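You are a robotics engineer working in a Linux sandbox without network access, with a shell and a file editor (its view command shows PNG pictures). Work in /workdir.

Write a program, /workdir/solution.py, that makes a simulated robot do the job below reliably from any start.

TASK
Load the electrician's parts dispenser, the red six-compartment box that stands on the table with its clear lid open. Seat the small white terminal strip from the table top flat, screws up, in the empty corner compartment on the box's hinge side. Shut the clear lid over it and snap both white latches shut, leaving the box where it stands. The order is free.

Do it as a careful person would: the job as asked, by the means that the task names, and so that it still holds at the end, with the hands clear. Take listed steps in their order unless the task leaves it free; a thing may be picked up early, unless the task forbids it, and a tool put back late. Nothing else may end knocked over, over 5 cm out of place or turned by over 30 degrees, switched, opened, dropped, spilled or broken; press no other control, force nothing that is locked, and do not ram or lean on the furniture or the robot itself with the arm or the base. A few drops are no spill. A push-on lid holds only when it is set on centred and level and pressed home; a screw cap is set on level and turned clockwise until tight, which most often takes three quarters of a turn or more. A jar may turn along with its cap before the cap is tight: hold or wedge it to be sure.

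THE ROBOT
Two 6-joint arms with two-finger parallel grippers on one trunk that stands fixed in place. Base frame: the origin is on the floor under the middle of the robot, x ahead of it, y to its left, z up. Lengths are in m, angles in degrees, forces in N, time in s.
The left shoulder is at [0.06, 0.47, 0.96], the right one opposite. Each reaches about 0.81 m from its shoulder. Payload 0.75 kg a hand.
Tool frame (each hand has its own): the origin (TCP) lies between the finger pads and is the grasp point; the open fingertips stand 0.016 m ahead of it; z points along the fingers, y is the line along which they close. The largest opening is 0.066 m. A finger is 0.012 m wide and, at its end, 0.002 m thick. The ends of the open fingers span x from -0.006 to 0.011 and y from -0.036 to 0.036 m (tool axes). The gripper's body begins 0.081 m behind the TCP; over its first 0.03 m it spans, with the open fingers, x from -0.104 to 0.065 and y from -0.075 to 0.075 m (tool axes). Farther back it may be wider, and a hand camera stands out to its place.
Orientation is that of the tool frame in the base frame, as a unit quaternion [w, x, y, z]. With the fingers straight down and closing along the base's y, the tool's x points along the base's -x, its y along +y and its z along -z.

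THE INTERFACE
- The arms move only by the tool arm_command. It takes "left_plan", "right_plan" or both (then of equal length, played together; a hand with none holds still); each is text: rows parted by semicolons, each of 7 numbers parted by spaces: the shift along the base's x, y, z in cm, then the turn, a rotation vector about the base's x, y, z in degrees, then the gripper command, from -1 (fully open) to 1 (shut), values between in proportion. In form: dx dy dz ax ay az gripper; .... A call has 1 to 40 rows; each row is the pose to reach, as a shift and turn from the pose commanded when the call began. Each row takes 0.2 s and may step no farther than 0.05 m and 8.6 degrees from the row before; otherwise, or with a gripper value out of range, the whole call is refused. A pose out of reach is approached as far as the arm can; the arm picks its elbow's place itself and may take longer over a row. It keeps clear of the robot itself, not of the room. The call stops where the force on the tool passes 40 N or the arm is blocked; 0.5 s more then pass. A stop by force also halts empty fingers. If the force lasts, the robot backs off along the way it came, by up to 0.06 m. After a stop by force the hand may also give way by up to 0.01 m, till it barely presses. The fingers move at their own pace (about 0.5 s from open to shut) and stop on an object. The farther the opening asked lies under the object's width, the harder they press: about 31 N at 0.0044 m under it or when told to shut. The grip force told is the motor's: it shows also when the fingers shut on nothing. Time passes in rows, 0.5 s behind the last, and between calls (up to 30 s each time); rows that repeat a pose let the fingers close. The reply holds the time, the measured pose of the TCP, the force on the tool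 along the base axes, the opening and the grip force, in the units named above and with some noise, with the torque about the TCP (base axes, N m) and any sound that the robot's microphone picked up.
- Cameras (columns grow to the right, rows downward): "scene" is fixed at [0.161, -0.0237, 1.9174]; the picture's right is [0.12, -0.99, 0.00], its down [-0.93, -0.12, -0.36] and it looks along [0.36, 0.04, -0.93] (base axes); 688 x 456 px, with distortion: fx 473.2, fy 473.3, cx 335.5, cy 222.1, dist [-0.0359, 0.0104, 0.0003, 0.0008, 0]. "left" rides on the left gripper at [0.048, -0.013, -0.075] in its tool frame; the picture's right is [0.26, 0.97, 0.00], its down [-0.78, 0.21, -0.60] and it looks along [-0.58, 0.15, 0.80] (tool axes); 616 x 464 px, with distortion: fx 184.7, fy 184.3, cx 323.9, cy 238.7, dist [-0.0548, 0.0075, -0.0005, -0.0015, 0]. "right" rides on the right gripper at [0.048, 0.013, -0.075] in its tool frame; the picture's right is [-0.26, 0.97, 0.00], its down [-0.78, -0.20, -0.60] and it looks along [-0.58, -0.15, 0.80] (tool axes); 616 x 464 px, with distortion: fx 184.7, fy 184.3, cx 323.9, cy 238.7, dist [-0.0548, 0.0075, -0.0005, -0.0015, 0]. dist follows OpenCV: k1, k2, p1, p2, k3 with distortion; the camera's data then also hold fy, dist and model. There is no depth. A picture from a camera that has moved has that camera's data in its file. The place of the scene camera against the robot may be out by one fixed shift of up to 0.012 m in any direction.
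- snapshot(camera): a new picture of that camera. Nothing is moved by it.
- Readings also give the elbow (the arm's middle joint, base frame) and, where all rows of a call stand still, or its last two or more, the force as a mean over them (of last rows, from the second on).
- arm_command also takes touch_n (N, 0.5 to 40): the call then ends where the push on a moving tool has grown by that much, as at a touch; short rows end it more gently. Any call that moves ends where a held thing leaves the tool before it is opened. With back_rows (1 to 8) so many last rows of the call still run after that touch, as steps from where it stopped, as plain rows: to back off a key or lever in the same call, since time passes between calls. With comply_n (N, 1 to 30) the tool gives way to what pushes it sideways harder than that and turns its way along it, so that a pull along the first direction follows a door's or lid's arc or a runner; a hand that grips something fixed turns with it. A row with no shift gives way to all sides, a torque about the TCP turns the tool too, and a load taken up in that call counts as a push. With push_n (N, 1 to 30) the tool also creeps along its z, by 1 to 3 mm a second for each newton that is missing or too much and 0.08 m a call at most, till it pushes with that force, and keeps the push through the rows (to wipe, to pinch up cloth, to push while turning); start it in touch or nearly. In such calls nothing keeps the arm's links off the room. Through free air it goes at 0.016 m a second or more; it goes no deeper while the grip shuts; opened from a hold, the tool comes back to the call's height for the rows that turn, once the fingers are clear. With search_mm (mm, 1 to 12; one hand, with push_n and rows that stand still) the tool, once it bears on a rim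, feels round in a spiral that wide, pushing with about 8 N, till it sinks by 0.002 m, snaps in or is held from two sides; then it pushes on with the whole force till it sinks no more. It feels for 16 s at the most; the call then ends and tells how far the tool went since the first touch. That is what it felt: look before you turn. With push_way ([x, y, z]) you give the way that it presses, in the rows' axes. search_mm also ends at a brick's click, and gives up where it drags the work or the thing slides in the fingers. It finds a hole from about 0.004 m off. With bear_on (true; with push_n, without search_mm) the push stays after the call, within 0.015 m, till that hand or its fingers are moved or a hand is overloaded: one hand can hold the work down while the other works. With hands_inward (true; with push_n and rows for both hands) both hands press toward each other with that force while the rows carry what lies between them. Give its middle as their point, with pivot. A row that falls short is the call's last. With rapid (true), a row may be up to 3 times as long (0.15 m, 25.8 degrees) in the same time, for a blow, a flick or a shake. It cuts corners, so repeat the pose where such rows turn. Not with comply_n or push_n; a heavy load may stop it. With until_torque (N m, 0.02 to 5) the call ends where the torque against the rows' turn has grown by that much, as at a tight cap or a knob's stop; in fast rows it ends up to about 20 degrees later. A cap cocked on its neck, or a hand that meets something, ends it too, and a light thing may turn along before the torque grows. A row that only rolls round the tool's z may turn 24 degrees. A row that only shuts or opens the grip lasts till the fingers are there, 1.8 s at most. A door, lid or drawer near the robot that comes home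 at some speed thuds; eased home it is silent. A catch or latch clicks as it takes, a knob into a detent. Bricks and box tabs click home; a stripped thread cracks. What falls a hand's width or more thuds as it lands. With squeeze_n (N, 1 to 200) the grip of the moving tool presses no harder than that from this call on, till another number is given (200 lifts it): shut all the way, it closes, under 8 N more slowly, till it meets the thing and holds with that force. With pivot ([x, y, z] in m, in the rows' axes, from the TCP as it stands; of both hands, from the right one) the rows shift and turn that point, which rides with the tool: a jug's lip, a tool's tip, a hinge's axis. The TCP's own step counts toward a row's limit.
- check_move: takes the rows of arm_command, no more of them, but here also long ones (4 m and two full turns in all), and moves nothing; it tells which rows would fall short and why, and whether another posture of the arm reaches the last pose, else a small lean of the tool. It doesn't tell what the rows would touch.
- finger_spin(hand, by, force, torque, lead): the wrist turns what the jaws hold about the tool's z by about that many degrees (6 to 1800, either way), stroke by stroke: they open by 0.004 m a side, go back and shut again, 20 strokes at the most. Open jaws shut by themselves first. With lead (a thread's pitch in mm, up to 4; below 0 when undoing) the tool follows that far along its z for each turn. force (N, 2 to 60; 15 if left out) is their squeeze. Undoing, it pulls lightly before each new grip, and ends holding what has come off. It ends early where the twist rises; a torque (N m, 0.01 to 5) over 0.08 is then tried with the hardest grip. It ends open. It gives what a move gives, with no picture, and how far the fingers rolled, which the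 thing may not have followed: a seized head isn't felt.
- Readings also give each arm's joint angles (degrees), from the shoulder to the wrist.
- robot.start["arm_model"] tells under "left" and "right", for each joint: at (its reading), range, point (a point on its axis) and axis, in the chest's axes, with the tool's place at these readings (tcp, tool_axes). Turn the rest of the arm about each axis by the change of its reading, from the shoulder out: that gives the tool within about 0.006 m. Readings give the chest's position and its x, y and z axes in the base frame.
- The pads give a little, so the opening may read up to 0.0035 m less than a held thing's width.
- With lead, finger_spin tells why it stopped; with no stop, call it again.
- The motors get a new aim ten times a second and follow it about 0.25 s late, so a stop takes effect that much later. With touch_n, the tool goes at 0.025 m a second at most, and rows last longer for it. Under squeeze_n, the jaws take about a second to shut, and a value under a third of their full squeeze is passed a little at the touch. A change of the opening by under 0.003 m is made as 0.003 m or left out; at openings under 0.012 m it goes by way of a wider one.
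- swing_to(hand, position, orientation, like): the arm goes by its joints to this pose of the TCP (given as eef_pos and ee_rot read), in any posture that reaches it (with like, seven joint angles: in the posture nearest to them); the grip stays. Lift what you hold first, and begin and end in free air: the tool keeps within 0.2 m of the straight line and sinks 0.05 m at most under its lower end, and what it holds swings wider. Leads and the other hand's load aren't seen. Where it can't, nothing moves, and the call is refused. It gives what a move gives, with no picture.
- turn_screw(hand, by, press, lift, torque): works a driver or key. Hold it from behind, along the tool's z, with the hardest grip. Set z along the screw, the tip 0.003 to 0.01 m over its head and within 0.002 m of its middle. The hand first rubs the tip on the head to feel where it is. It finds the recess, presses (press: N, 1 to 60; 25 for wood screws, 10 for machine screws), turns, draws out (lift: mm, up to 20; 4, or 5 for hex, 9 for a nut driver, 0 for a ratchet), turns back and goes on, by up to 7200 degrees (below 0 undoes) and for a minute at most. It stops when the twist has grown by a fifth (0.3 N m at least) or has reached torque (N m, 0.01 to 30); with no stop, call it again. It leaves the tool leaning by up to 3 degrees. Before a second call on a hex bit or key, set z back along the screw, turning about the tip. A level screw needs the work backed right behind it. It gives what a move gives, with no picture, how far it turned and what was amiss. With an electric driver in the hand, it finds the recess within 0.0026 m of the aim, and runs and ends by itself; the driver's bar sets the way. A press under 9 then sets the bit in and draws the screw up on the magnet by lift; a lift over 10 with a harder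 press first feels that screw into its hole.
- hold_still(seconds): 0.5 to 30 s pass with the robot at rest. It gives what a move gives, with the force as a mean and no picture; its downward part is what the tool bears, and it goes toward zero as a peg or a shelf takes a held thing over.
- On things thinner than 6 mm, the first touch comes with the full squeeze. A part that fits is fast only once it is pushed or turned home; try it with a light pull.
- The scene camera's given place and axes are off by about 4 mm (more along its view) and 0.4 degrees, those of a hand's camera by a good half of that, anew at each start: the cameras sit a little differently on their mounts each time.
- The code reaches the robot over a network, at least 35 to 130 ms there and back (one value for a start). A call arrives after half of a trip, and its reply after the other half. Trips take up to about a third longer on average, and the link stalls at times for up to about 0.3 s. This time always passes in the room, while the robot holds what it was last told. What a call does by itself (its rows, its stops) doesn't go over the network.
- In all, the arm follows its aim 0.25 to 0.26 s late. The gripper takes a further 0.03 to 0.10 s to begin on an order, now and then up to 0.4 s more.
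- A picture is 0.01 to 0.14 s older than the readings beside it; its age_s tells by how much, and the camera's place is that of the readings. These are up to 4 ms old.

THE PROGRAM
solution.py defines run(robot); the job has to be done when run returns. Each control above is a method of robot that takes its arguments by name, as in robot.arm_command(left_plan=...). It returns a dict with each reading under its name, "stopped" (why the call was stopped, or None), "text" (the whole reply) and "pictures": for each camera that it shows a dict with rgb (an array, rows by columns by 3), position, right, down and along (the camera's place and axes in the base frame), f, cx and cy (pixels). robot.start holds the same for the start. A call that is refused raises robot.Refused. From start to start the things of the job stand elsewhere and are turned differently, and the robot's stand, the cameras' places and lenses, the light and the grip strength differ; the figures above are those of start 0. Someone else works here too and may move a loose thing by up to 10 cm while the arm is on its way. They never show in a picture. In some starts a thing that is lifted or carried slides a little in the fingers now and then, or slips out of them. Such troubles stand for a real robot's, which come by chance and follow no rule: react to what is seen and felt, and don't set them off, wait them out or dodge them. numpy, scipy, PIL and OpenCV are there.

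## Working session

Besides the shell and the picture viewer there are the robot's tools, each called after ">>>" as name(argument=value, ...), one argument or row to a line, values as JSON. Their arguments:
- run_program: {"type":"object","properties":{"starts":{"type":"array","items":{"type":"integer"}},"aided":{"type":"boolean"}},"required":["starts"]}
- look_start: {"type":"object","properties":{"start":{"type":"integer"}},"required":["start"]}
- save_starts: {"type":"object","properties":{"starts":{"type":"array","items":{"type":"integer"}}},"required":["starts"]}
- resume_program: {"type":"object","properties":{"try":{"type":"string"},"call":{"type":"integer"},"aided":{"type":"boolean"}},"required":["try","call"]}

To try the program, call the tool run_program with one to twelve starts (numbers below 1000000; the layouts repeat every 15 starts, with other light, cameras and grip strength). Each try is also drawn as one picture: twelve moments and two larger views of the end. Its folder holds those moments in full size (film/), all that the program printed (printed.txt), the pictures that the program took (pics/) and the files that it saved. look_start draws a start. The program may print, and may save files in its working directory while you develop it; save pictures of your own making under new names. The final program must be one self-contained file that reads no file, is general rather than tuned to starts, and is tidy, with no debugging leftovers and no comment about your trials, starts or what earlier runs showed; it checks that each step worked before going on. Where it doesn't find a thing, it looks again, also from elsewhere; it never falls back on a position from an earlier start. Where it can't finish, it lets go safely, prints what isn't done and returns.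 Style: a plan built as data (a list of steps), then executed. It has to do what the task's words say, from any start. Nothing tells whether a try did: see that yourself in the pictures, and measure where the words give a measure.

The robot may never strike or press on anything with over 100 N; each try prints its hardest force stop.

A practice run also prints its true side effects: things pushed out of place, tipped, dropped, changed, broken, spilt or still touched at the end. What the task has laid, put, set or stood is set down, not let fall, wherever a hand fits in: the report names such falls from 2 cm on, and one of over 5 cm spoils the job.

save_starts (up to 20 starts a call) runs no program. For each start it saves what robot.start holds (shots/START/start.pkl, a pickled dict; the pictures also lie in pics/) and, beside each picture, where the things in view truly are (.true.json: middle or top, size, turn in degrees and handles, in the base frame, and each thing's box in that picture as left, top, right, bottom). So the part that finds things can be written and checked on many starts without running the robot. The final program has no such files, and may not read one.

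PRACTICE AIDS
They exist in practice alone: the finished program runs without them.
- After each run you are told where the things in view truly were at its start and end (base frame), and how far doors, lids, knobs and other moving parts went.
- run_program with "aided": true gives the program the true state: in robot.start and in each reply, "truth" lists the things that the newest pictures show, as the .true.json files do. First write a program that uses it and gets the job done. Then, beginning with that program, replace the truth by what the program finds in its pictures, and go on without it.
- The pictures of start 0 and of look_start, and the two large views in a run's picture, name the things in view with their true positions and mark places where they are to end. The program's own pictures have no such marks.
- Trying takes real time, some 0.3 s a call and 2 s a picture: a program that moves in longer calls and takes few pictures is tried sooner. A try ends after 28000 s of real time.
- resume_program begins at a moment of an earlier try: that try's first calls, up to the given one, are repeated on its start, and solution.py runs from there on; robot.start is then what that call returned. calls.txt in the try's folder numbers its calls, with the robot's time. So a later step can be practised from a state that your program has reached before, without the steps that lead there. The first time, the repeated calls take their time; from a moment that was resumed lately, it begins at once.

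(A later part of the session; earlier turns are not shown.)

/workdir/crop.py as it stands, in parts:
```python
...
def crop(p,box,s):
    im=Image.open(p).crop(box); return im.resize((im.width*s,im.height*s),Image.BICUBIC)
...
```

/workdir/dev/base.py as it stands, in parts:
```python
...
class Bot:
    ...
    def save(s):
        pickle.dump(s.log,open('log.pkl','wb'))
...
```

>>> run_program(
  starts=[212,213,214,215,216,217,218,219,220,221,222,223],
)

```text
start 212: the program ran to its end; ended at 295 s after 189 calls; force stops 0; side effects: none; picture: runs/040_start212/film.png
truly, at the start (base frame, m): terminal strip middle [0.457, -0.187, 0.887], turned -127.0 degrees; empty corner of the wiring compartment box top [0.566, 0.009, 0.888], turned -90.0 degrees; wiring compartment box lid middle [0.62, 0.074, 0.995], turned to 91.9 degrees (shut 0.0, open 92.0); wiring compartment box left latch middle [0.448, 0.135, 0.928], turned to 45.5 degrees (shut 0.0, open 80.0); wiring compartment box right latch middle [0.449, 0.011, 0.928], turned to 45.3 degrees (shut 0.0, open 80.0); voltage pen switch middle [0.448, 0.272, 0.903], slid to 0.0 (shut 0.0, open 0.01); voltage pen middle [0.46, 0.231, 0.889], turned -74.0 degrees; cartridge fuse middle [0.498, 0.076, 0.899], turned -87.0 degrees; wiring compartment box middle [0.533, 0.074, 0.908], turned -90.0 degrees; wire connector middle [0.503, 0.005, 0.9], turned -97.0 degrees; cartridge fuse middle [0.567, 0.136, 0.892], turned -88.0 degrees; wire connector middle [0.567, 0.07, 0.893], turned -86.0 degrees
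truly, at the end (base frame, m): terminal strip middle [0.567, 0.003, 0.893], turned -30.0 degrees; empty corner of the wiring compartment box top [0.566, 0.012, 0.886], turned -90.0 degrees; wiring compartment box lid middle [0.531, 0.075, 0.931], turned to -0.0 degrees (shut 0.0, open 92.0); wiring compartment box left latch middle [0.456, 0.136, 0.932], turned to 0.0 degrees (shut 0.0, open 80.0); wiring compartment box right latch middle [0.457, 0.013, 0.925], turned to 0.0 degrees (shut 0.0, open 80.0); voltage pen switch middle [0.446, 0.273, 0.908], slid to 0.0 (shut 0.0, open 0.01); voltage pen middle [0.458, 0.232, 0.892], turned -74.0 degrees; cartridge fuse middle [0.497, 0.077, 0.895], turned -88.0 degrees; wiring compartment box middle [0.532, 0.076, 0.907], turned -90.0 degrees; cartridge fuse middle [0.567, 0.137, 0.898], turned -88.0 degrees; wire connector middle [0.501, 0.005, 0.891], turned -96.0 degrees; wire connector middle [0.566, 0.07, 0.895], turned -85.0 degrees
truly, parts that move: wiring compartment box lid turns from 0 (shut) to 92 (open) degrees: 91.9 at the start, -0 to 92 on the way, -0 at the end; wiring compartment box left latch turns from 0 (shut) to 80 (open) degrees: 45.5 at the start, -0 to 45.7 on the way, 0 at the end; wiring compartment box right latch turns from 0 (shut) to 80 (open) degrees: 45.3 at the start, -0 to 45.4 on the way, 0 at the end; voltage pen switch slides from 0 (shut) to 10 (open) mm: 0 at the start, 0 to 0 on the way, 0 at the end; pipe bender lever turns from 0 (shut) to 100 (open) degrees: 0 at the start, 0 to 0 on the way, 0 at the end; cross-line laser switch slides from 0 (shut) to 24 (open) mm: 0 at the start, 0 to 0 on the way, 0 at the end; socket parts drawer slides from 0 (shut) to 372 (open) mm: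 0 at the start, 0 to 0 on the way, 0 at the end; last length of the pipe in the bender turns from 0 (shut) to 30 (open) degrees: 0 at the start, 0 to 0 on the way, 0 at the end
Could not lay the strip ready: the strip has moved.
Done: the strip is seated, the lid is shut and both latches have clicked.

start 213: the program ran to its end; ended at 249 s after 167 calls; force stops 0; side effects: none; picture: runs/040_start213/film.png
truly, at the start (base frame, m): terminal strip middle [0.555, -0.071, 0.887], turned 39.0 degrees; empty corner of the wiring compartment box top [0.566, 0.009, 0.888], turned -90.0 degrees; wiring compartment box lid middle [0.62, 0.074, 0.995], turned to 91.9 degrees (shut 0.0, open 92.0); wiring compartment box left latch middle [0.448, 0.135, 0.928], turned to 45.5 degrees (shut 0.0, open 80.0); wiring compartment box right latch middle [0.449, 0.011, 0.928], turned to 45.3 degrees (shut 0.0, open 80.0); pipe bender lever middle [0.532, 0.542, 0.945], turned to 0.0 degrees (shut 0.0, open 100.0); voltage pen switch middle [0.448, 0.272, 0.903], slid to 0.0 (shut 0.0, open 0.01); last length of the pipe in the bender middle [0.58, 0.524, 0.92], turned to 0.0 degrees (shut 0.0, open 30.0); voltage pen middle [0.46, 0.231, 0.889], turned -74.0 degrees; fourth length of the pipe in the bender middle [0.58, 0.608, 0.92], turned to 0.0 degrees (shut 0.0, open 23.0); pipe bender roller middle [0.556, 0.66, 0.92], turned to 0.0 degrees (shut 0.0, open 360.0); third length of the pipe in the bender middle [0.58, 0.631, 0.92], turned to 0.0 degrees (shut 0.0, open 23.0); second length of the pipe in the bender middle [0.58, 0.655, 0.92], turned to 0.0 degrees (shut 0.0, open 23.0)
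truly, at the end (base frame, m): terminal strip middle [0.566, 0.003, 0.893], turned 145.0 degrees; empty corner of the wiring compartment box top [0.565, 0.008, 0.886], turned -88.0 degrees; wiring compartment box lid middle [0.528, 0.07, 0.931], turned to -0.0 degrees (shut 0.0, open 92.0); wiring compartment box left latch middle [0.452, 0.13, 0.931], turned to 0.0 degrees (shut 0.0, open 80.0); wiring compartment box right latch middle [0.456, 0.006, 0.924], turned to 0.0 degrees (shut 0.0, open 80.0); pipe bender lever middle [0.532, 0.542, 0.945], turned to 0.0 degrees (shut 0.0, open 100.0); voltage pen switch middle [0.447, 0.274, 0.908], slid to 0.0 (shut 0.0, open 0.01); last length of the pipe in the bender middle [0.58, 0.524, 0.92], turned to 0.0 degrees (shut 0.0, open 30.0); voltage pen middle [0.458, 0.233, 0.892], turned -75.0 degrees
truly, parts that move: wiring compartment box lid turns from 0 (shut) to 92 (open) degrees: 91.9 at the start, -0 to 92 on the way, -0 at the end; wiring compartment box left latch turns from 0 (shut) to 80 (open) degrees: 45.5 at the start, -0 to 45.7 on the way, 0 at the end; wiring compartment box right latch turns from 0 (shut) to 80 (open) degrees: 45.3 at the start, -0 to 45.4 on the way, 0 at the end; pipe bender lever turns from 0 (shut) to 100 (open) degrees: 0 at the start, 0 to 0 on the way, 0 at the end; voltage pen switch slides from 0 (shut) to 10 (open) mm: 0 at the start, 0 to 0 on the way, 0 at the end; last length of the pipe in the bender turns from 0 (shut) to 30 (open) degrees: 0 at the start, 0 to 0 on the way, 0 at the end; fourth length of the pipe in the bender turns from 0 (shut) to 23 (open) degrees: 0 at the start, 0 to 0 on the way, 0 at the end; pipe bender roller turns from 0 (shut) to 360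 (open) degrees: 0 at the start, 0 to 0 on the way, 0 at the end
Done: the strip is seated, the lid is shut and both latches have clicked.

start 214: the program ran to its end; ended at 404 s after 253 calls; force stops 0; side effects: none; picture: runs/040_start214/film.png
truly, at the start (base frame, m): terminal strip middle [0.538, -0.114, 0.887], turned 38.0 degrees; empty corner of the wiring compartment box top [0.566, 0.059, 0.888], turned -90.0 degrees; wiring compartment box lid middle [0.62, 0.124, 0.995], turned to 91.9 degrees (shut 0.0, open 92.0); wiring compartment box left latch middle [0.448, 0.185, 0.928], turned to 45.5 degrees (shut 0.0, open 80.0); wiring compartment box right latch middle [0.449, 0.061, 0.928], turned to 45.3 degrees (shut 0.0, open 80.0); voltage pen switch middle [0.448, 0.322, 0.903], slid to 0.0 (shut 0.0, open 0.01); voltage pen middle [0.46, 0.281, 0.889], turned -74.0 degrees; cartridge fuse middle [0.498, 0.126, 0.899], turned -87.0 degrees; wiring compartment box middle [0.533, 0.124, 0.908], turned -90.0 degrees; wire connector middle [0.503, 0.055, 0.9], turned -97.0 degrees; cartridge fuse middle [0.567, 0.186, 0.892], turned -88.0 degrees; wire connector middle [0.567, 0.12, 0.893], turned -86.0 degrees
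truly, at the end (base frame, m): terminal strip middle [0.569, 0.051, 0.893], turned -28.0 degrees; empty corner of the wiring compartment box top [0.57, 0.058, 0.886], turned -88.0 degrees; wiring compartment box lid middle [0.532, 0.12, 0.931], turned to -0.0 degrees (shut 0.0, open 92.0); wiring compartment box left latch middle [0.456, 0.179, 0.931], turned to 0.0 degrees (shut 0.0, open 80.0); wiring compartment box right latch middle [0.46, 0.055, 0.924], turned to 0.0 degrees (shut 0.0, open 80.0); voltage pen switch middle [0.446, 0.325, 0.908], slid to 0.0 (shut 0.0, open 0.01); voltage pen middle [0.457, 0.284, 0.892], turned -75.0 degrees; cartridge fuse middle [0.5, 0.121, 0.894], turned -85.0 degrees; wiring compartment box middle [0.533, 0.121, 0.907], turned -88.0 degrees; wire connector middle [0.508, 0.048, 0.891], turned -96.0 degrees; cartridge fuse middle [0.566, 0.184, 0.898], turned -87.0 degrees; wire connector middle [0.569, 0.116, 0.895], turned -85.0 degrees
truly, parts that move: wiring compartment box lid turns from 0 (shut) to 92 (open) degrees: 91.9 at the start, -0 to 92 on the way, -0 at the end; wiring compartment box left latch turns from 0 (shut) to 80 (open) degrees: 45.5 at the start, -0 to 45.7 on the way, 0 at the end; wiring compartment box right latch turns from 0 (shut) to 80 (open) degrees: 45.3 at the start, -0 to 45.4 on the way, 0 at the end; voltage pen switch slides from 0 (shut) to 10 (open) mm: 0 at the start, 0 to 0 on the way, 0 at the end; pipe bender lever turns from 0 (shut) to 100 (open) degrees: 0 at the start, 0 to 0 on the way, 0 at the end; socket parts drawer slides from 0 (shut) to 372 (open) mm: 0 at the start, 0 to 0 on the way, 0 at the end; cross-line laser switch slides from 0 (shut) to 24 (open) mm: 0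 at the start, 0 to 0 on the way, 0 at the end; cable detector switch slides from 0 (shut) to 12 (open) mm: 0 at the start, 0 to 0 on the way, 0 at the end
Could not carry the strip: the left arm was stopped: stopped in row 1 (left hand): the held thing left the tool; the commanded pose is now the measured one.
Could not pick up the strip: the strip has moved.
Done: the strip is seated, the lid is shut and both latches have clicked.

start 215: the program ran to its end; ended at 242 s after 167 calls; force stops 0; side effects: none; picture: runs/040_start215/film.png
truly, at the start (base frame, m): terminal strip middle [0.487, -0.133, 0.887], turned -154.0 degrees; empty corner of the wiring compartment box top [0.566, 0.059, 0.888], turned -90.0 degrees; wiring compartment box lid middle [0.62, 0.124, 0.995], turned to 91.9 degrees (shut 0.0, open 92.0); wiring compartment box left latch middle [0.448, 0.185, 0.928], turned to 45.5 degrees (shut 0.0, open 80.0); wiring compartment box right latch middle [0.449, 0.061, 0.928], turned to 45.3 degrees (shut 0.0, open 80.0); voltage pen switch middle [0.448, 0.322, 0.903], slid to 0.0 (shut 0.0, open 0.01); voltage pen middle [0.46, 0.281, 0.889], turned -74.0 degrees; cartridge fuse middle [0.498, 0.126, 0.899], turned -87.0 degrees; wiring compartment box middle [0.533, 0.124, 0.908], turned -90.0 degrees; wire connector middle [0.503, 0.055, 0.9], turned -97.0 degrees; cartridge fuse middle [0.567, 0.186, 0.892], turned -88.0 degrees; wire connector middle [0.567, 0.12, 0.893], turned -86.0 degrees
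truly, at the end (base frame, m): terminal strip middle [0.571, 0.052, 0.893], turned 146.0 degrees; empty corner of the wiring compartment box top [0.572, 0.059, 0.886], turned -89.0 degrees; wiring compartment box lid middle [0.536, 0.121, 0.931], turned to -0.0 degrees (shut 0.0, open 92.0); wiring compartment box left latch middle [0.461, 0.182, 0.931], turned to 0.0 degrees (shut 0.0, open 80.0); wiring compartment box right latch middle [0.463, 0.059, 0.924], turned to 0.0 degrees (shut 0.0, open 80.0); voltage pen switch middle [0.445, 0.327, 0.908], slid to 0.0 (shut 0.0, open 0.01); voltage pen middle [0.457, 0.286, 0.892], turned -73.0 degrees; cartridge fuse middle [0.502, 0.124, 0.894], turned -86.0 degrees; wiring compartment box middle [0.537, 0.123, 0.907], turned -89.0 degrees; wire connector middle [0.499, 0.049, 0.891], turned -107.0 degrees; cartridge fuse middle [0.571, 0.189, 0.898], turned -87.0 degrees; wire connector middle [0.57, 0.119, 0.895], turned -86.0 degrees
truly, parts that move: wiring compartment box lid turns from 0 (shut) to 92 (open) degrees: 91.9 at the start, -0 to 92 on the way, -0 at the end; wiring compartment box left latch turns from 0 (shut) to 80 (open) degrees: 45.5 at the start, -0 to 45.7 on the way, 0 at the end; wiring compartment box right latch turns from 0 (shut) to 80 (open) degrees: 45.3 at the start, -0 to 45.4 on the way, 0 at the end; voltage pen switch slides from 0 (shut) to 10 (open) mm: 0 at the start, 0 to 0 on the way, 0 at the end; pipe bender lever turns from 0 (shut) to 100 (open) degrees: 0 at the start, 0 to 0 on the way, 0 at the end; cross-line laser switch slides from 0 (shut) to 24 (open) mm: 0 at the start, 0 to 0 on the way, 0 at the end; socket parts drawer slides from 0 (shut) to 372 (open)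 mm: 0 at the start, 0 to 0 on the way, 0 at the end; last length of the pipe in the bender turns from 0 (shut) to 30 (open) degrees: 0 at the start, 0 to 0 on the way, 0 at the end
Done: the strip is seated, the lid is shut and both latches have clicked.

start 216: the program ran to its end; ended at 365 s after 229 calls; force stops 0; side effects: none; picture: runs/040_start216/film.png
truly, at the start (base frame, m): terminal strip middle [0.371, -0.033, 0.887], turned 119.0 degrees; empty corner of the wiring compartment box top [0.566, 0.059, 0.888], turned -90.0 degrees; wiring compartment box lid middle [0.62, 0.124, 0.995], turned to 91.9 degrees (shut 0.0, open 92.0); wiring compartment box left latch middle [0.448, 0.185, 0.928], turned to 45.5 degrees (shut 0.0, open 80.0); wiring compartment box right latch middle [0.449, 0.061, 0.928], turned to 45.3 degrees (shut 0.0, open 80.0); voltage pen switch middle [0.448, 0.322, 0.903], slid to 0.0 (shut 0.0, open 0.01); voltage pen middle [0.46, 0.281, 0.889], turned -74.0 degrees; cartridge fuse middle [0.498, 0.126, 0.899], turned -87.0 degrees; wiring compartment box middle [0.533, 0.124, 0.908], turned -90.0 degrees; wire connector middle [0.503, 0.055, 0.9], turned -97.0 degrees; cartridge fuse middle [0.567, 0.186, 0.892], turned -88.0 degrees; wire connector middle [0.567, 0.12, 0.893], turned -86.0 degrees
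truly, at the end (base frame, m): terminal strip middle [0.565, 0.048, 0.893], turned 147.0 degrees; empty corner of the wiring compartment box top [0.563, 0.054, 0.886], turned -88.0 degrees; wiring compartment box lid middle [0.526, 0.115, 0.93], turned to -0.0 degrees (shut 0.0, open 92.0); wiring compartment box left latch middle [0.45, 0.175, 0.93], turned to 0.0 degrees (shut 0.0, open 80.0); wiring compartment box right latch middle [0.454, 0.051, 0.924], turned to 0.0 degrees (shut 0.0, open 80.0); voltage pen switch middle [0.446, 0.325, 0.914], slid to 0.0 (shut 0.0, open 0.01); voltage pen middle [0.456, 0.285, 0.895], turned -76.0 degrees; cartridge fuse middle [0.493, 0.117, 0.893], turned -85.0 degrees; wiring compartment box middle [0.527, 0.117, 0.906], turned -88.0 degrees; cartridge fuse middle [0.562, 0.18, 0.896], turned -86.0 degrees; wire connector middle [0.496, 0.043, 0.891], turned -93.0 degrees; wire connector middle [0.562, 0.113, 0.894], turned -85.0 degrees
truly, parts that move: wiring compartment box lid turns from 0 (shut) to 92 (open) degrees: 91.9 at the start, -0 to 92 on the way, -0 at the end; wiring compartment box left latch turns from 0 (shut) to 80 (open) degrees: 45.5 at the start, -0 to 45.7 on the way, 0 at the end; wiring compartment box right latch turns from 0 (shut) to 80 (open) degrees: 45.3 at the start, -0 to 45.4 on the way, 0 at the end; voltage pen switch slides from 0 (shut) to 10 (open) mm: 0 at the start, 0 to 0 on the way, 0 at the end; cabinet lift pawl turns from 0 (shut) to 40 (open) degrees: 0 at the start, 0 to 0 on the way, 0 at the end; pipe bender lever turns from 0 (shut) to 100 (open) degrees: 0 at the start, 0 to 0 on the way, 0 at the end; cross-line laser switch slides from 0 (shut) to 24 (open) mm: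 0 at the start, 0 to 0 on the way, 0 at the end; socket parts drawer slides from 0 (shut) to 372 (open) mm: 0 at the start, 0 to 0 on the way, 0 at the end
Could not lay the strip ready: the strip has moved.
Could not lay the strip ready: the strip has moved.
Done: the strip is seated, the lid is shut and both latches have clicked.

start 217: the program ran to its end; ended at 228 s after 160 calls; force stops 0; side effects: none; picture: runs/040_start217/film.png
truly, at the start (base frame, m): terminal strip middle [0.442, 0.083, 0.887], turned 139.0 degrees; empty corner of the wiring compartment box top [0.616, 0.109, 0.888], turned -90.0 degrees; wiring compartment box lid middle [0.67, 0.174, 0.995], turned to 91.9 degrees (shut 0.0, open 92.0); wiring compartment box left latch middle [0.498, 0.235, 0.928], turned to 45.5 degrees (shut 0.0, open 80.0); wiring compartment box right latch middle [0.499, 0.111, 0.928], turned to 45.3 degrees (shut 0.0, open 80.0); voltage pen switch middle [0.498, 0.372, 0.903], slid to 0.0 (shut 0.0, open 0.01); voltage pen middle [0.51, 0.331, 0.889], turned -74.0 degrees; cartridge fuse middle [0.548, 0.176, 0.899], turned -87.0 degrees; wire connector middle [0.553, 0.105, 0.9], turned -97.0 degrees; wiring compartment box middle [0.583, 0.174, 0.908], turned -90.0 degrees
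truly, at the end (base frame, m): terminal strip middle [0.621, 0.099, 0.893], turned 143.0 degrees; empty corner of the wiring compartment box top [0.62, 0.105, 0.886], turned -89.0 degrees; wiring compartment box lid middle [0.583, 0.167, 0.931], turned to -0.0 degrees (shut 0.0, open 92.0); wiring compartment box left latch middle [0.507, 0.227, 0.931], turned to 0.0 degrees (shut 0.0, open 80.0); wiring compartment box right latch middle [0.511, 0.103, 0.924], turned to 0.0 degrees (shut 0.0, open 80.0); voltage pen switch middle [0.498, 0.373, 0.908], slid to 0.0 (shut 0.0, open 0.01); voltage pen middle [0.51, 0.332, 0.892], turned -74.0 degrees; cartridge fuse middle [0.55, 0.17, 0.894], turned -87.0 degrees
truly, parts that move: wiring compartment box lid turns from 0 (shut) to 92 (open) degrees: 91.9 at the start, -0 to 92 on the way, -0 at the end; wiring compartment box left latch turns from 0 (shut) to 80 (open) degrees: 45.5 at the start, -0 to 45.7 on the way, 0 at the end; wiring compartment box right latch turns from 0 (shut) to 80 (open) degrees: 45.3 at the start, -0 to 45.4 on the way, 0 at the end; voltage pen switch slides from 0 (shut) to 10 (open) mm: 0 at the start, 0 to 0 on the way, 0 at the end; cross-line laser switch slides from 0 (shut) to 24 (open) mm: 0 at the start, 0 to 0 on the way, 0 at the end; socket parts drawer slides from 0 (shut) to 372 (open) mm: 0 at the start, 0 to 0 on the way, 0 at the end; pipe bender lever turns from 0 (shut) to 100 (open) degrees: 0 at the start, 0 to 0 on the way, 0 at the end; last length of the pipe in the bender turns from 0 (shut) to 30 (open) degrees: 0 at the start, 0 to 0 on the way, 0 at the end
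Done: the strip is seated, the lid is shut and both latches have clicked.

start 218: the program ran to its end; ended at 257 s after 172 calls; force stops 0; side effects: none; picture: runs/040_start218/film.png
truly, at the start (base frame, m): terminal strip middle [0.554, -0.033, 0.887], turned 1.0 degrees; empty corner of the wiring compartment box top [0.566, 0.059, 0.888], turned -90.0 degrees; wiring compartment box lid middle [0.62, 0.124, 0.995], turned to 91.9 degrees (shut 0.0, open 92.0); wiring compartment box left latch middle [0.448, 0.185, 0.928], turned to 45.5 degrees (shut 0.0, open 80.0); wiring compartment box right latch middle [0.449, 0.061, 0.928], turned to 45.3 degrees (shut 0.0, open 80.0); voltage pen switch middle [0.448, 0.322, 0.903], slid to 0.0 (shut 0.0, open 0.01); voltage pen middle [0.46, 0.281, 0.889], turned -74.0 degrees; cartridge fuse middle [0.498, 0.126, 0.899], turned -87.0 degrees; wiring compartment box middle [0.533, 0.124, 0.908], turned -90.0 degrees; wire connector middle [0.503, 0.055, 0.9], turned -97.0 degrees; cartridge fuse middle [0.567, 0.186, 0.892], turned -88.0 degrees; wire connector middle [0.567, 0.12, 0.893], turned -86.0 degrees
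truly, at the end (base frame, m): terminal strip middle [0.571, 0.053, 0.893], turned -32.0 degrees; empty corner of the wiring compartment box top [0.572, 0.061, 0.886], turned -89.0 degrees; wiring compartment box lid middle [0.536, 0.123, 0.931], turned to -0.0 degrees (shut 0.0, open 92.0); wiring compartment box left latch middle [0.461, 0.184, 0.931], turned to 0.0 degrees (shut 0.0, open 80.0); wiring compartment box right latch middle [0.463, 0.06, 0.924], turned to 0.0 degrees (shut 0.0, open 80.0); voltage pen switch middle [0.445, 0.329, 0.908], slid to 0.0 (shut 0.0, open 0.01); voltage pen middle [0.457, 0.288, 0.892], turned -74.0 degrees; cartridge fuse middle [0.505, 0.126, 0.894], turned -85.0 degrees; wiring compartment box middle [0.537, 0.124, 0.907], turned -89.0 degrees; wire connector middle [0.512, 0.052, 0.891], turned -92.0 degrees; cartridge fuse middle [0.572, 0.19, 0.898], turned -86.0 degrees; wire connector middle [0.572, 0.119, 0.895], turned -85.0 degrees
truly, parts that move: wiring compartment box lid turns from 0 (shut) to 92 (open) degrees: 91.9 at the start, -0 to 92 on the way, -0 at the end; wiring compartment box left latch turns from 0 (shut) to 80 (open) degrees: 45.5 at the start, -0 to 45.7 on the way, 0 at the end; wiring compartment box right latch turns from 0 (shut) to 80 (open) degrees: 45.3 at the start, -0 to 45.4 on the way, 0 at the end; voltage pen switch slides from 0 (shut) to 10 (open) mm: 0 at the start, 0 to 0.2 on the way, 0 at the end; pipe bender lever turns from 0 (shut) to 100 (open) degrees: 0 at the start, 0 to 0 on the way, 0 at the end; cross-line laser switch slides from 0 (shut) to 24 (open) mm: 0 at the start, 0 to 0 on the way, 0 at the end; socket parts drawer slides from 0 (shut) to 372 (open)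 mm: 0 at the start, 0 to 0 on the way, 0 at the end; last length of the pipe in the bender turns from 0 (shut) to 30 (open) degrees: 0 at the start, 0 to 0 on the way, 0 at the end
Done: the strip is seated, the lid is shut and both latches have clicked.

start 219: the program ran to its end; ended at 239 s after 164 calls; force stops 0; side effects: none; picture: runs/040_start219/film.png
truly, at the start (base frame, m): terminal strip middle [0.492, -0.152, 0.887], turned -125.0 degrees; empty corner of the wiring compartment box top [0.566, 0.009, 0.888], turned -90.0 degrees; wiring compartment box lid middle [0.62, 0.074, 0.995], turned to 91.9 degrees (shut 0.0, open 92.0); wiring compartment box left latch middle [0.448, 0.135, 0.928], turned to 45.5 degrees (shut 0.0, open 80.0); wiring compartment box right latch middle [0.449, 0.011, 0.928], turned to 45.3 degrees (shut 0.0, open 80.0); voltage pen switch middle [0.448, 0.272, 0.903], slid to 0.0 (shut 0.0, open 0.01); voltage pen middle [0.46, 0.231, 0.889], turned -74.0 degrees; cartridge fuse middle [0.498, 0.076, 0.899], turned -87.0 degrees; wire connector middle [0.503, 0.005, 0.9], turned -97.0 degrees; wiring compartment box middle [0.533, 0.074, 0.908], turned -90.0 degrees; cartridge fuse middle [0.567, 0.136, 0.892], turned -88.0 degrees; wire connector middle [0.567, 0.07, 0.893], turned -86.0 degrees
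truly, at the end (base frame, m): terminal strip middle [0.564, 0.004, 0.893], turned -31.0 degrees; empty corner of the wiring compartment box top [0.564, 0.012, 0.886], turned -89.0 degrees; wiring compartment box lid middle [0.528, 0.074, 0.931], turned to -0.0 degrees (shut 0.0, open 92.0); wiring compartment box left latch middle [0.452, 0.134, 0.932], turned to 0.0 degrees (shut 0.0, open 80.0); wiring compartment box right latch middle [0.455, 0.011, 0.924], turned to 0.0 degrees (shut 0.0, open 80.0); voltage pen switch middle [0.444, 0.276, 0.908], slid to 0.0 (shut 0.0, open 0.01); voltage pen middle [0.455, 0.234, 0.892], turned -75.0 degrees; cartridge fuse middle [0.496, 0.077, 0.894], turned -88.0 degrees; wiring compartment box middle [0.529, 0.075, 0.907], turned -89.0 degrees; wire connector middle [0.5, 0.005, 0.891], turned -95.0 degrees; cartridge fuse middle [0.565, 0.139, 0.898], turned -87.0 degrees; wire connector middle [0.564, 0.071, 0.895], turned -86.0 degrees
truly, parts that move: wiring compartment box lid turns from 0 (shut) to 92 (open) degrees: 91.9 at the start, -0 to 92 on the way, -0 at the end; wiring compartment box left latch turns from 0 (shut) to 80 (open) degrees: 45.5 at the start, -0 to 45.7 on the way, 0 at the end; wiring compartment box right latch turns from 0 (shut) to 80 (open) degrees: 45.3 at the start, -0 to 45.4 on the way, 0 at the end; voltage pen switch slides from 0 (shut) to 10 (open) mm: 0 at the start, 0 to 0 on the way, 0 at the end; pipe bender lever turns from 0 (shut) to 100 (open) degrees: 0 at the start, 0 to 0 on the way, 0 at the end; cross-line laser switch slides from 0 (shut) to 24 (open) mm: 0 at the start, 0 to 0 on the way, 0 at the end; socket parts drawer slides from 0 (shut) to 372 (open) mm: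 0 at the start, 0 to 0 on the way, 0 at the end; last length of the pipe in the bender turns from 0 (shut) to 30 (open) degrees: 0 at the start, 0 to 0 on the way, 0 at the end
Done: the strip is seated, the lid is shut and both latches have clicked.

start 220: the program ran to its end; ended at 310 s after 197 calls; force stops 2, the hardest at 40 N; side effects: none; picture: runs/040_start220/film.png
truly, at the start (base frame, m): terminal strip middle [0.602, -0.081, 0.887], turned -162.0 degrees; empty corner of the wiring compartment box top [0.566, 0.009, 0.888], turned -90.0 degrees; wiring compartment box lid middle [0.62, 0.074, 0.995], turned to 91.9 degrees (shut 0.0, open 92.0); wiring compartment box left latch middle [0.448, 0.135, 0.928], turned to 45.5 degrees (shut 0.0, open 80.0); wiring compartment box right latch middle [0.449, 0.011, 0.928], turned to 45.3 degrees (shut 0.0, open 80.0); voltage pen switch middle [0.448, 0.272, 0.903], slid to 0.0 (shut 0.0, open 0.01); voltage pen middle [0.46, 0.231, 0.889], turned -74.0 degrees; cartridge fuse middle [0.498, 0.076, 0.899], turned -87.0 degrees; wire connector middle [0.503, 0.005, 0.9], turned -97.0 degrees; wiring compartment box middle [0.533, 0.074, 0.908], turned -90.0 degrees; cartridge fuse middle [0.567, 0.136, 0.892], turned -88.0 degrees; wire connector middle [0.567, 0.07, 0.893], turned -86.0 degrees
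truly, at the end (base frame, m): terminal strip middle [0.569, -0.003, 0.893], turned 149.0 degrees; empty corner of the wiring compartment box top [0.57, 0.003, 0.886], turned -88.0 degrees; wiring compartment box lid middle [0.532, 0.065, 0.93], turned to -0.0 degrees (shut 0.0, open 92.0); wiring compartment box left latch middle [0.456, 0.124, 0.929], turned to 0.0 degrees (shut 0.0, open 80.0); wiring compartment box right latch middle [0.46, 0.0, 0.924], turned to 0.0 degrees (shut 0.0, open 80.0); voltage pen switch middle [0.446, 0.273, 0.918], slid to 0.0 (shut 0.0, open 0.01); voltage pen middle [0.456, 0.234, 0.897], turned -75.0 degrees; cartridge fuse middle [0.498, 0.066, 0.893], turned -85.0 degrees; wiring compartment box middle [0.533, 0.066, 0.905], turned -88.0 degrees; wire connector middle [0.505, -0.007, 0.891], turned -95.0 degrees; cartridge fuse middle [0.567, 0.129, 0.896], turned -87.0 degrees; wire connector middle [0.568, 0.061, 0.894], turned -85.0 degrees
truly, parts that move: wiring compartment box lid turns from 0 (shut) to 92 (open) degrees: 91.9 at the start, -0 to 92 on the way, -0 at the end; wiring compartment box left latch turns from 0 (shut) to 80 (open) degrees: 45.5 at the start, -0 to 45.8 on the way, 0 at the end; wiring compartment box right latch turns from 0 (shut) to 80 (open) degrees: 45.3 at the start, -0 to 45.4 on the way, 0 at the end; voltage pen switch slides from 0 (shut) to 10 (open) mm: 0 at the start, 0 to 0 on the way, 0 at the end; pipe bender lever turns from 0 (shut) to 100 (open) degrees: 0 at the start, 0 to 0 on the way, 0 at the end; cross-line laser switch slides from 0 (shut) to 24 (open) mm: 0 at the start, 0 to 0 on the way, 0 at the end; socket parts drawer slides from 0 (shut) to 372 (open) mm: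 0 at the start, 0 to 0 on the way, 0 at the end; last length of the pipe in the bender turns from 0 (shut) to 30 (open) degrees: 0 at the start, 0 to 0 on the way, 0 at the end
Could not lay the strip ready: the strip has moved.
Done: the strip is seated, the lid is shut and both latches have clicked.

start 221: the program ran to its end; ended at 356 s after 223 calls; force stops 0; side effects: none; picture: runs/040_start221/film.png
truly, at the start (base frame, m): terminal strip middle [0.498, -0.091, 0.887], turned 152.0 degrees; empty corner of the wiring compartment box top [0.566, 0.059, 0.888], turned -90.0 degrees; wiring compartment box lid middle [0.62, 0.124, 0.995], turned to 91.9 degrees (shut 0.0, open 92.0); wiring compartment box left latch middle [0.448, 0.185, 0.928], turned to 45.5 degrees (shut 0.0, open 80.0); wiring compartment box right latch middle [0.449, 0.061, 0.928], turned to 45.3 degrees (shut 0.0, open 80.0); voltage pen switch middle [0.448, 0.322, 0.903], slid to 0.0 (shut 0.0, open 0.01); voltage pen middle [0.46, 0.281, 0.889], turned -74.0 degrees; cartridge fuse middle [0.498, 0.126, 0.899], turned -87.0 degrees; wire connector middle [0.503, 0.055, 0.9], turned -97.0 degrees; wiring compartment box middle [0.533, 0.124, 0.908], turned -90.0 degrees; cartridge fuse middle [0.567, 0.186, 0.892], turned -88.0 degrees; wire connector middle [0.567, 0.12, 0.893], turned -86.0 degrees
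truly, at the end (base frame, m): terminal strip middle [0.566, 0.057, 0.893], turned 151.0 degrees; empty corner of the wiring compartment box top [0.568, 0.06, 0.886], turned -88.0 degrees; wiring compartment box lid middle [0.531, 0.121, 0.931], turned to -0.0 degrees (shut 0.0, open 92.0); wiring compartment box left latch middle [0.455, 0.181, 0.931], turned to 0.0 degrees (shut 0.0, open 80.0); wiring compartment box right latch middle [0.458, 0.057, 0.924], turned to 0.0 degrees (shut 0.0, open 80.0); voltage pen switch middle [0.445, 0.327, 0.908], slid to 0.0 (shut 0.0, open 0.01); voltage pen middle [0.456, 0.285, 0.892], turned -75.0 degrees; cartridge fuse middle [0.497, 0.124, 0.894], turned -86.0 degrees; wiring compartment box middle [0.532, 0.123, 0.907], turned -88.0 degrees; wire connector middle [0.503, 0.051, 0.891], turned -94.0 degrees; cartridge fuse middle [0.566, 0.185, 0.898], turned -86.0 degrees; wire connector middle [0.567, 0.118, 0.895], turned -85.0 degrees
truly, parts that move: wiring compartment box lid turns from 0 (shut) to 92 (open) degrees: 91.9 at the start, -0 to 92 on the way, -0 at the end; wiring compartment box left latch turns from 0 (shut) to 80 (open) degrees: 45.5 at the start, -0 to 45.7 on the way, 0 at the end; wiring compartment box right latch turns from 0 (shut) to 80 (open) degrees: 45.3 at the start, -0 to 45.3 on the way, 0 at the end; voltage pen switch slides from 0 (shut) to 10 (open) mm: 0 at the start, 0 to 0 on the way, 0 at the end; pipe bender lever turns from 0 (shut) to 100 (open) degrees: 0 at the start, 0 to 0 on the way, 0 at the end; socket parts drawer slides from 0 (shut) to 372 (open) mm: 0 at the start, 0 to 0 on the way, 0 at the end; cross-line laser switch slides from 0 (shut) to 24 (open) mm: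 0 at the start, 0 to 0 on the way, 0 at the end; last length of the pipe in the bender turns from 0 (shut) to 30 (open) degrees: 0 at the start, 0 to 0 on the way, 0 at the end
Could not pick up the strip: the strip has moved.
Done: the strip is seated, the lid is shut and both latches have clicked.

start 222: the program ran to its end; ended at 230 s after 160 calls; force stops 0; side effects: none; picture: runs/040_start222/film.png
truly, at the start (base frame, m): terminal strip middle [0.425, 0.014, 0.887], turned 173.0 degrees; empty corner of the wiring compartment box top [0.616, 0.109, 0.888], turned -90.0 degrees; wiring compartment box lid middle [0.67, 0.174, 0.995], turned to 91.9 degrees (shut 0.0, open 92.0); wiring compartment box left latch middle [0.498, 0.235, 0.928], turned to 45.5 degrees (shut 0.0, open 80.0); wiring compartment box right latch middle [0.499, 0.111, 0.928], turned to 45.3 degrees (shut 0.0, open 80.0); voltage pen switch middle [0.498, 0.372, 0.903], slid to 0.0 (shut 0.0, open 0.01); voltage pen middle [0.51, 0.331, 0.889], turned -74.0 degrees; cartridge fuse middle [0.548, 0.176, 0.899], turned -87.0 degrees; wiring compartment box middle [0.583, 0.174, 0.908], turned -90.0 degrees; wire connector middle [0.553, 0.105, 0.9], turned -97.0 degrees; cartridge fuse middle [0.617, 0.236, 0.892], turned -88.0 degrees
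truly, at the end (base frame, m): terminal strip middle [0.615, 0.104, 0.893], turned 142.0 degrees; empty corner of the wiring compartment box top [0.616, 0.109, 0.886], turned -88.0 degrees; wiring compartment box lid middle [0.579, 0.171, 0.931], turned to -0.0 degrees (shut 0.0, open 92.0); wiring compartment box left latch middle [0.503, 0.231, 0.932], turned to 0.0 degrees (shut 0.0, open 80.0); wiring compartment box right latch middle [0.507, 0.107, 0.924], turned to 0.0 degrees (shut 0.0, open 80.0); voltage pen switch middle [0.498, 0.374, 0.908], slid to 0.0 (shut 0.0, open 0.01); voltage pen middle [0.509, 0.333, 0.892], turned -75.0 degrees; cartridge fuse middle [0.546, 0.173, 0.894], turned -85.0 degrees; wiring compartment box middle [0.58, 0.172, 0.907], turned -88.0 degrees; cartridge fuse middle [0.615, 0.234, 0.898], turned -87.0 degrees; wire connector middle [0.553, 0.099, 0.891], turned -94.0 degrees
truly, parts that move: wiring compartment box lid turns from 0 (shut) to 92 (open) degrees: 91.9 at the start, -0 to 92 on the way, -0 at the end; wiring compartment box left latch turns from 0 (shut) to 80 (open) degrees: 45.5 at the start, -0 to 45.7 on the way, 0 at the end; wiring compartment box right latch turns from 0 (shut) to 80 (open) degrees: 45.3 at the start, -0 to 45.4 on the way, 0 at the end; voltage pen switch slides from 0 (shut) to 10 (open) mm: 0 at the start, 0 to 0 on the way, 0 at the end; cross-line laser switch slides from 0 (shut) to 24 (open) mm: 0 at the start, 0 to 0 on the way, 0 at the end; socket parts drawer slides from 0 (shut) to 372 (open) mm: 0 at the start, 0 to 0 on the way, 0 at the end; pipe bender lever turns from 0 (shut) to 100 (open) degrees: 0 at the start, 0 to 0 on the way, 0 at the end; last length of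 the pipe in the bender turns from 0 (shut) to 30 (open) degrees: 0 at the start, 0 to 0 on the way, 0 at the end
Done: the strip is seated, the lid is shut and both latches have clicked.

start 223: the program ran to its end; ended at 233 s after 162 calls; force stops 0; side effects: none; picture: runs/040_start223/film.png
truly, at the start (base frame, m): terminal strip middle [0.569, -0.049, 0.887], turned 56.0 degrees; empty corner of the wiring compartment box top [0.566, 0.059, 0.888], turned -90.0 degrees; wiring compartment box lid middle [0.62, 0.124, 0.995], turned to 91.9 degrees (shut 0.0, open 92.0); wiring compartment box left latch middle [0.448, 0.185, 0.928], turned to 45.5 degrees (shut 0.0, open 80.0); wiring compartment box right latch middle [0.449, 0.061, 0.928], turned to 45.3 degrees (shut 0.0, open 80.0); voltage pen switch middle [0.448, 0.322, 0.903], slid to 0.0 (shut 0.0, open 0.01); voltage pen middle [0.46, 0.281, 0.889], turned -74.0 degrees; cartridge fuse middle [0.498, 0.126, 0.899], turned -87.0 degrees; wire connector middle [0.503, 0.055, 0.9], turned -97.0 degrees; wiring compartment box middle [0.533, 0.124, 0.908], turned -90.0 degrees; cartridge fuse middle [0.567, 0.186, 0.892], turned -88.0 degrees; wire connector middle [0.567, 0.12, 0.893], turned -86.0 degrees
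truly, at the end (base frame, m): terminal strip middle [0.57, 0.049, 0.893], turned 148.0 degrees; empty corner of the wiring compartment box top [0.568, 0.054, 0.886], turned -89.0 degrees; wiring compartment box lid middle [0.531, 0.116, 0.931], turned to -0.0 degrees (shut 0.0, open 92.0); wiring compartment box left latch middle [0.456, 0.177, 0.931], turned to 0.0 degrees (shut 0.0, open 80.0); wiring compartment box right latch middle [0.459, 0.053, 0.924], turned to 0.0 degrees (shut 0.0, open 80.0); voltage pen switch middle [0.448, 0.324, 0.908], slid to 0.0 (shut 0.0, open 0.01); voltage pen middle [0.459, 0.282, 0.892], turned -75.0 degrees; cartridge fuse middle [0.5, 0.118, 0.894], turned -87.0 degrees; wiring compartment box middle [0.533, 0.117, 0.907], turned -89.0 degrees; wire connector middle [0.503, 0.042, 0.891], turned -94.0 degrees; cartridge fuse middle [0.568, 0.18, 0.898], turned -87.0 degrees; wire connector middle [0.568, 0.113, 0.895], turned -86.0 degrees
truly, parts that move: wiring compartment box lid turns from 0 (shut) to 92 (open) degrees: 91.9 at the start, -0 to 91.9 on the way, -0 at the end; wiring compartment box left latch turns from 0 (shut) to 80 (open) degrees: 45.5 at the start, -0 to 45.7 on the way, 0 at the end; wiring compartment box right latch turns from 0 (shut) to 80 (open) degrees: 45.3 at the start, -0 to 45.4 on the way, 0 at the end; voltage pen switch slides from 0 (shut) to 10 (open) mm: 0 at the start, 0 to 0 on the way, 0 at the end; pipe bender lever turns from 0 (shut) to 100 (open) degrees: 0 at the start, 0 to 0 on the way, 0 at the end; cross-line laser switch slides from 0 (shut) to 24 (open) mm: 0 at the start, 0 to 0 on the way, 0 at the end; socket parts drawer slides from 0 (shut) to 372 (open) mm: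 0 at the start, 0 to 0 on the way, 0 at the end; last length of the pipe in the bender turns from 0 (shut) to 30 (open) degrees: 0 at the start, 0 to 0 on the way, 0 at the end
Done: the strip is seated, the lid is shut and both latches have clicked.
```

```bash
cd /workdir; python3 - <<'E'
from PIL import Image, ImageDraw
import glob
W=Image.new('RGB',(4*420,3*330))
for i,s in enumerate(range(212,224)):
    f=sorted(glob.glob(f'runs/040_start{s}/pics/*_left.png'))[-9]
    im=Image.open(f).crop((150,70,430,290)).resize((420,330),Image.LANCZOS); ImageDraw.Draw(im).text((5,5),f'{s} {f[-12:]}',fill=(255,255,0))
    W.paste(im,((i%4)*420,(i//4)*330))
W.save('/tmp/m.png')
E
grep -n -i "stop\|thud" runs/040_start214/calls.txt runs/040_start220/calls.txt | cut -c1-220 | head; head -c 600 runs/040_start214/calls.txt
```

```text
1 0.3 s snapshot
2 0.6 s snapshot
3 1.0 s snapshot
4 3.1 s swing_to
5 5.3 s swing_to
6 7.3 s swing_to
7 7.4 s snapshot
8 9.4 s arm_command
9 9.4 s snapshot
10 12.9 s arm_command
11 14.9 s swing_to
12 17.2 s swing_to
13 18.6 s swing_to
14 18.7 s snapshot
15 23.6 s swing_to
16 25.1 s swing_to
17 26.8 s swing_to
18 27.6 s arm_command
19 27.7 s snapshot
20 35.1 s arm_command
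21 35.1 s snapshot
22 40.7 s arm_command
23 40.8 s snapshot
24 43.3 s arm_command
25 43.4 s snapshot
26 45.3 s arm_command
27 45.4 s snapshot
28 47.6 s arm_command
29 51.5 s arm_command
30 52.5 s arm_command
31 53.4 s arm_comm
```

View /tmp/m.png

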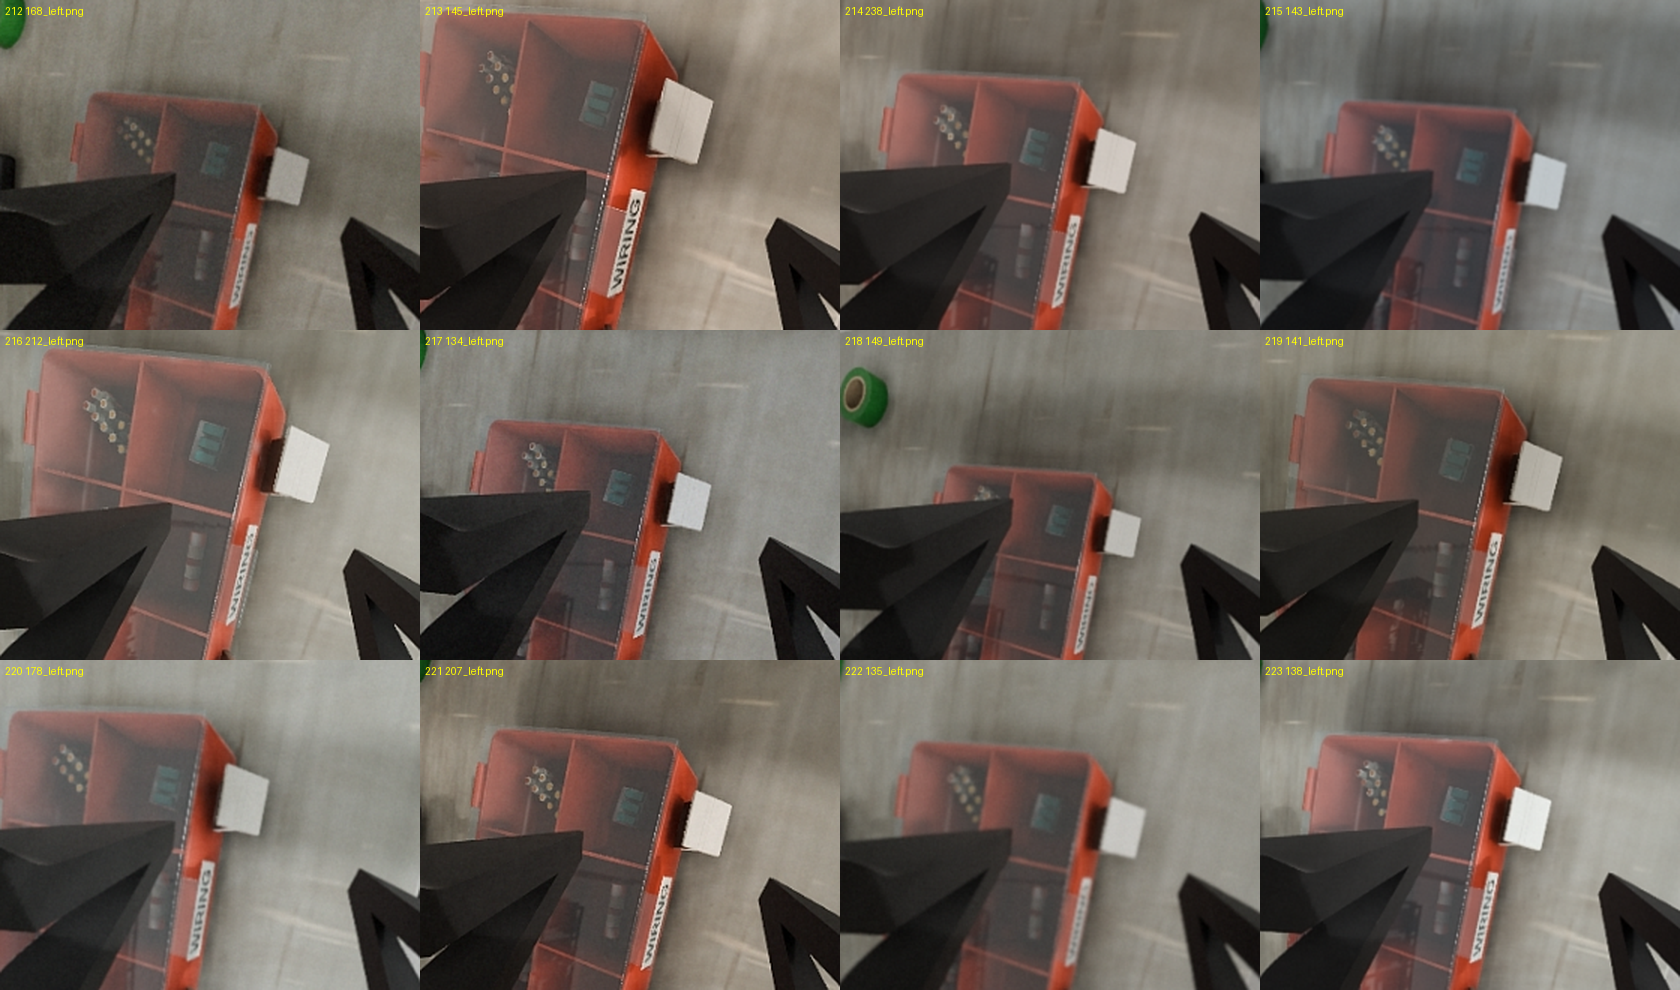

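View /workdir/runs/040_start214/film.png

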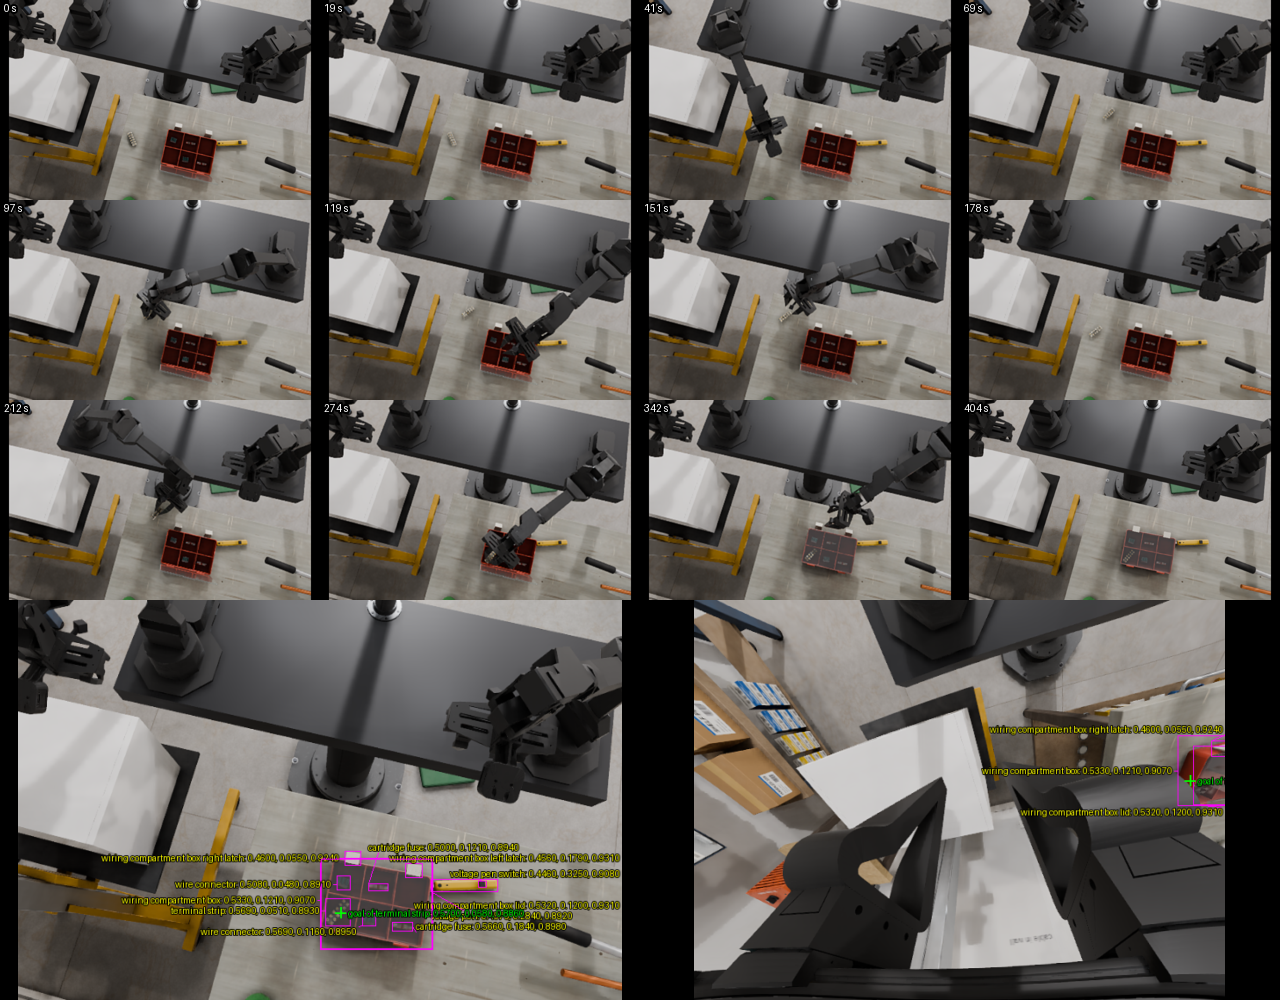

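```bash
cd /workdir; python3 - <<'E'
from PIL import Image
import glob
F=sorted(glob.glob('runs/040_start218/pics/*_left.png'))
W=Image.new('RGB',(3*420,330))
for i,k in enumerate((-8,-7,-5)):
    W.paste(Image.open(F[k]).crop((150,70,430,290)).resize((420,330),Image.LANCZOS),(i*420,0))
W.save('/tmp/m.png')
E
cmp solution.py dev/final_040.py && echo "final build in place"; grep -n -i "open(\|truth\|pickle\|debug\|trial\|TODO" solution.py; python3 -m pyflakes solution.py 2>&1 | head -3
```

```text
final build in place
239:    trials = view.project(points - shifts[:, None])
240:    contrast = sample(light, trials + 2.5 * normals) - sample(light, trials - 2.5 * normals)
350:    trials = pixels + shifts[:, None]
351:    scores = -(sample(right, trials) * normals[:, 0] + sample(down, trials) * normals[:, 1]).sum(1)
python3.13: No module named pyflakes
```

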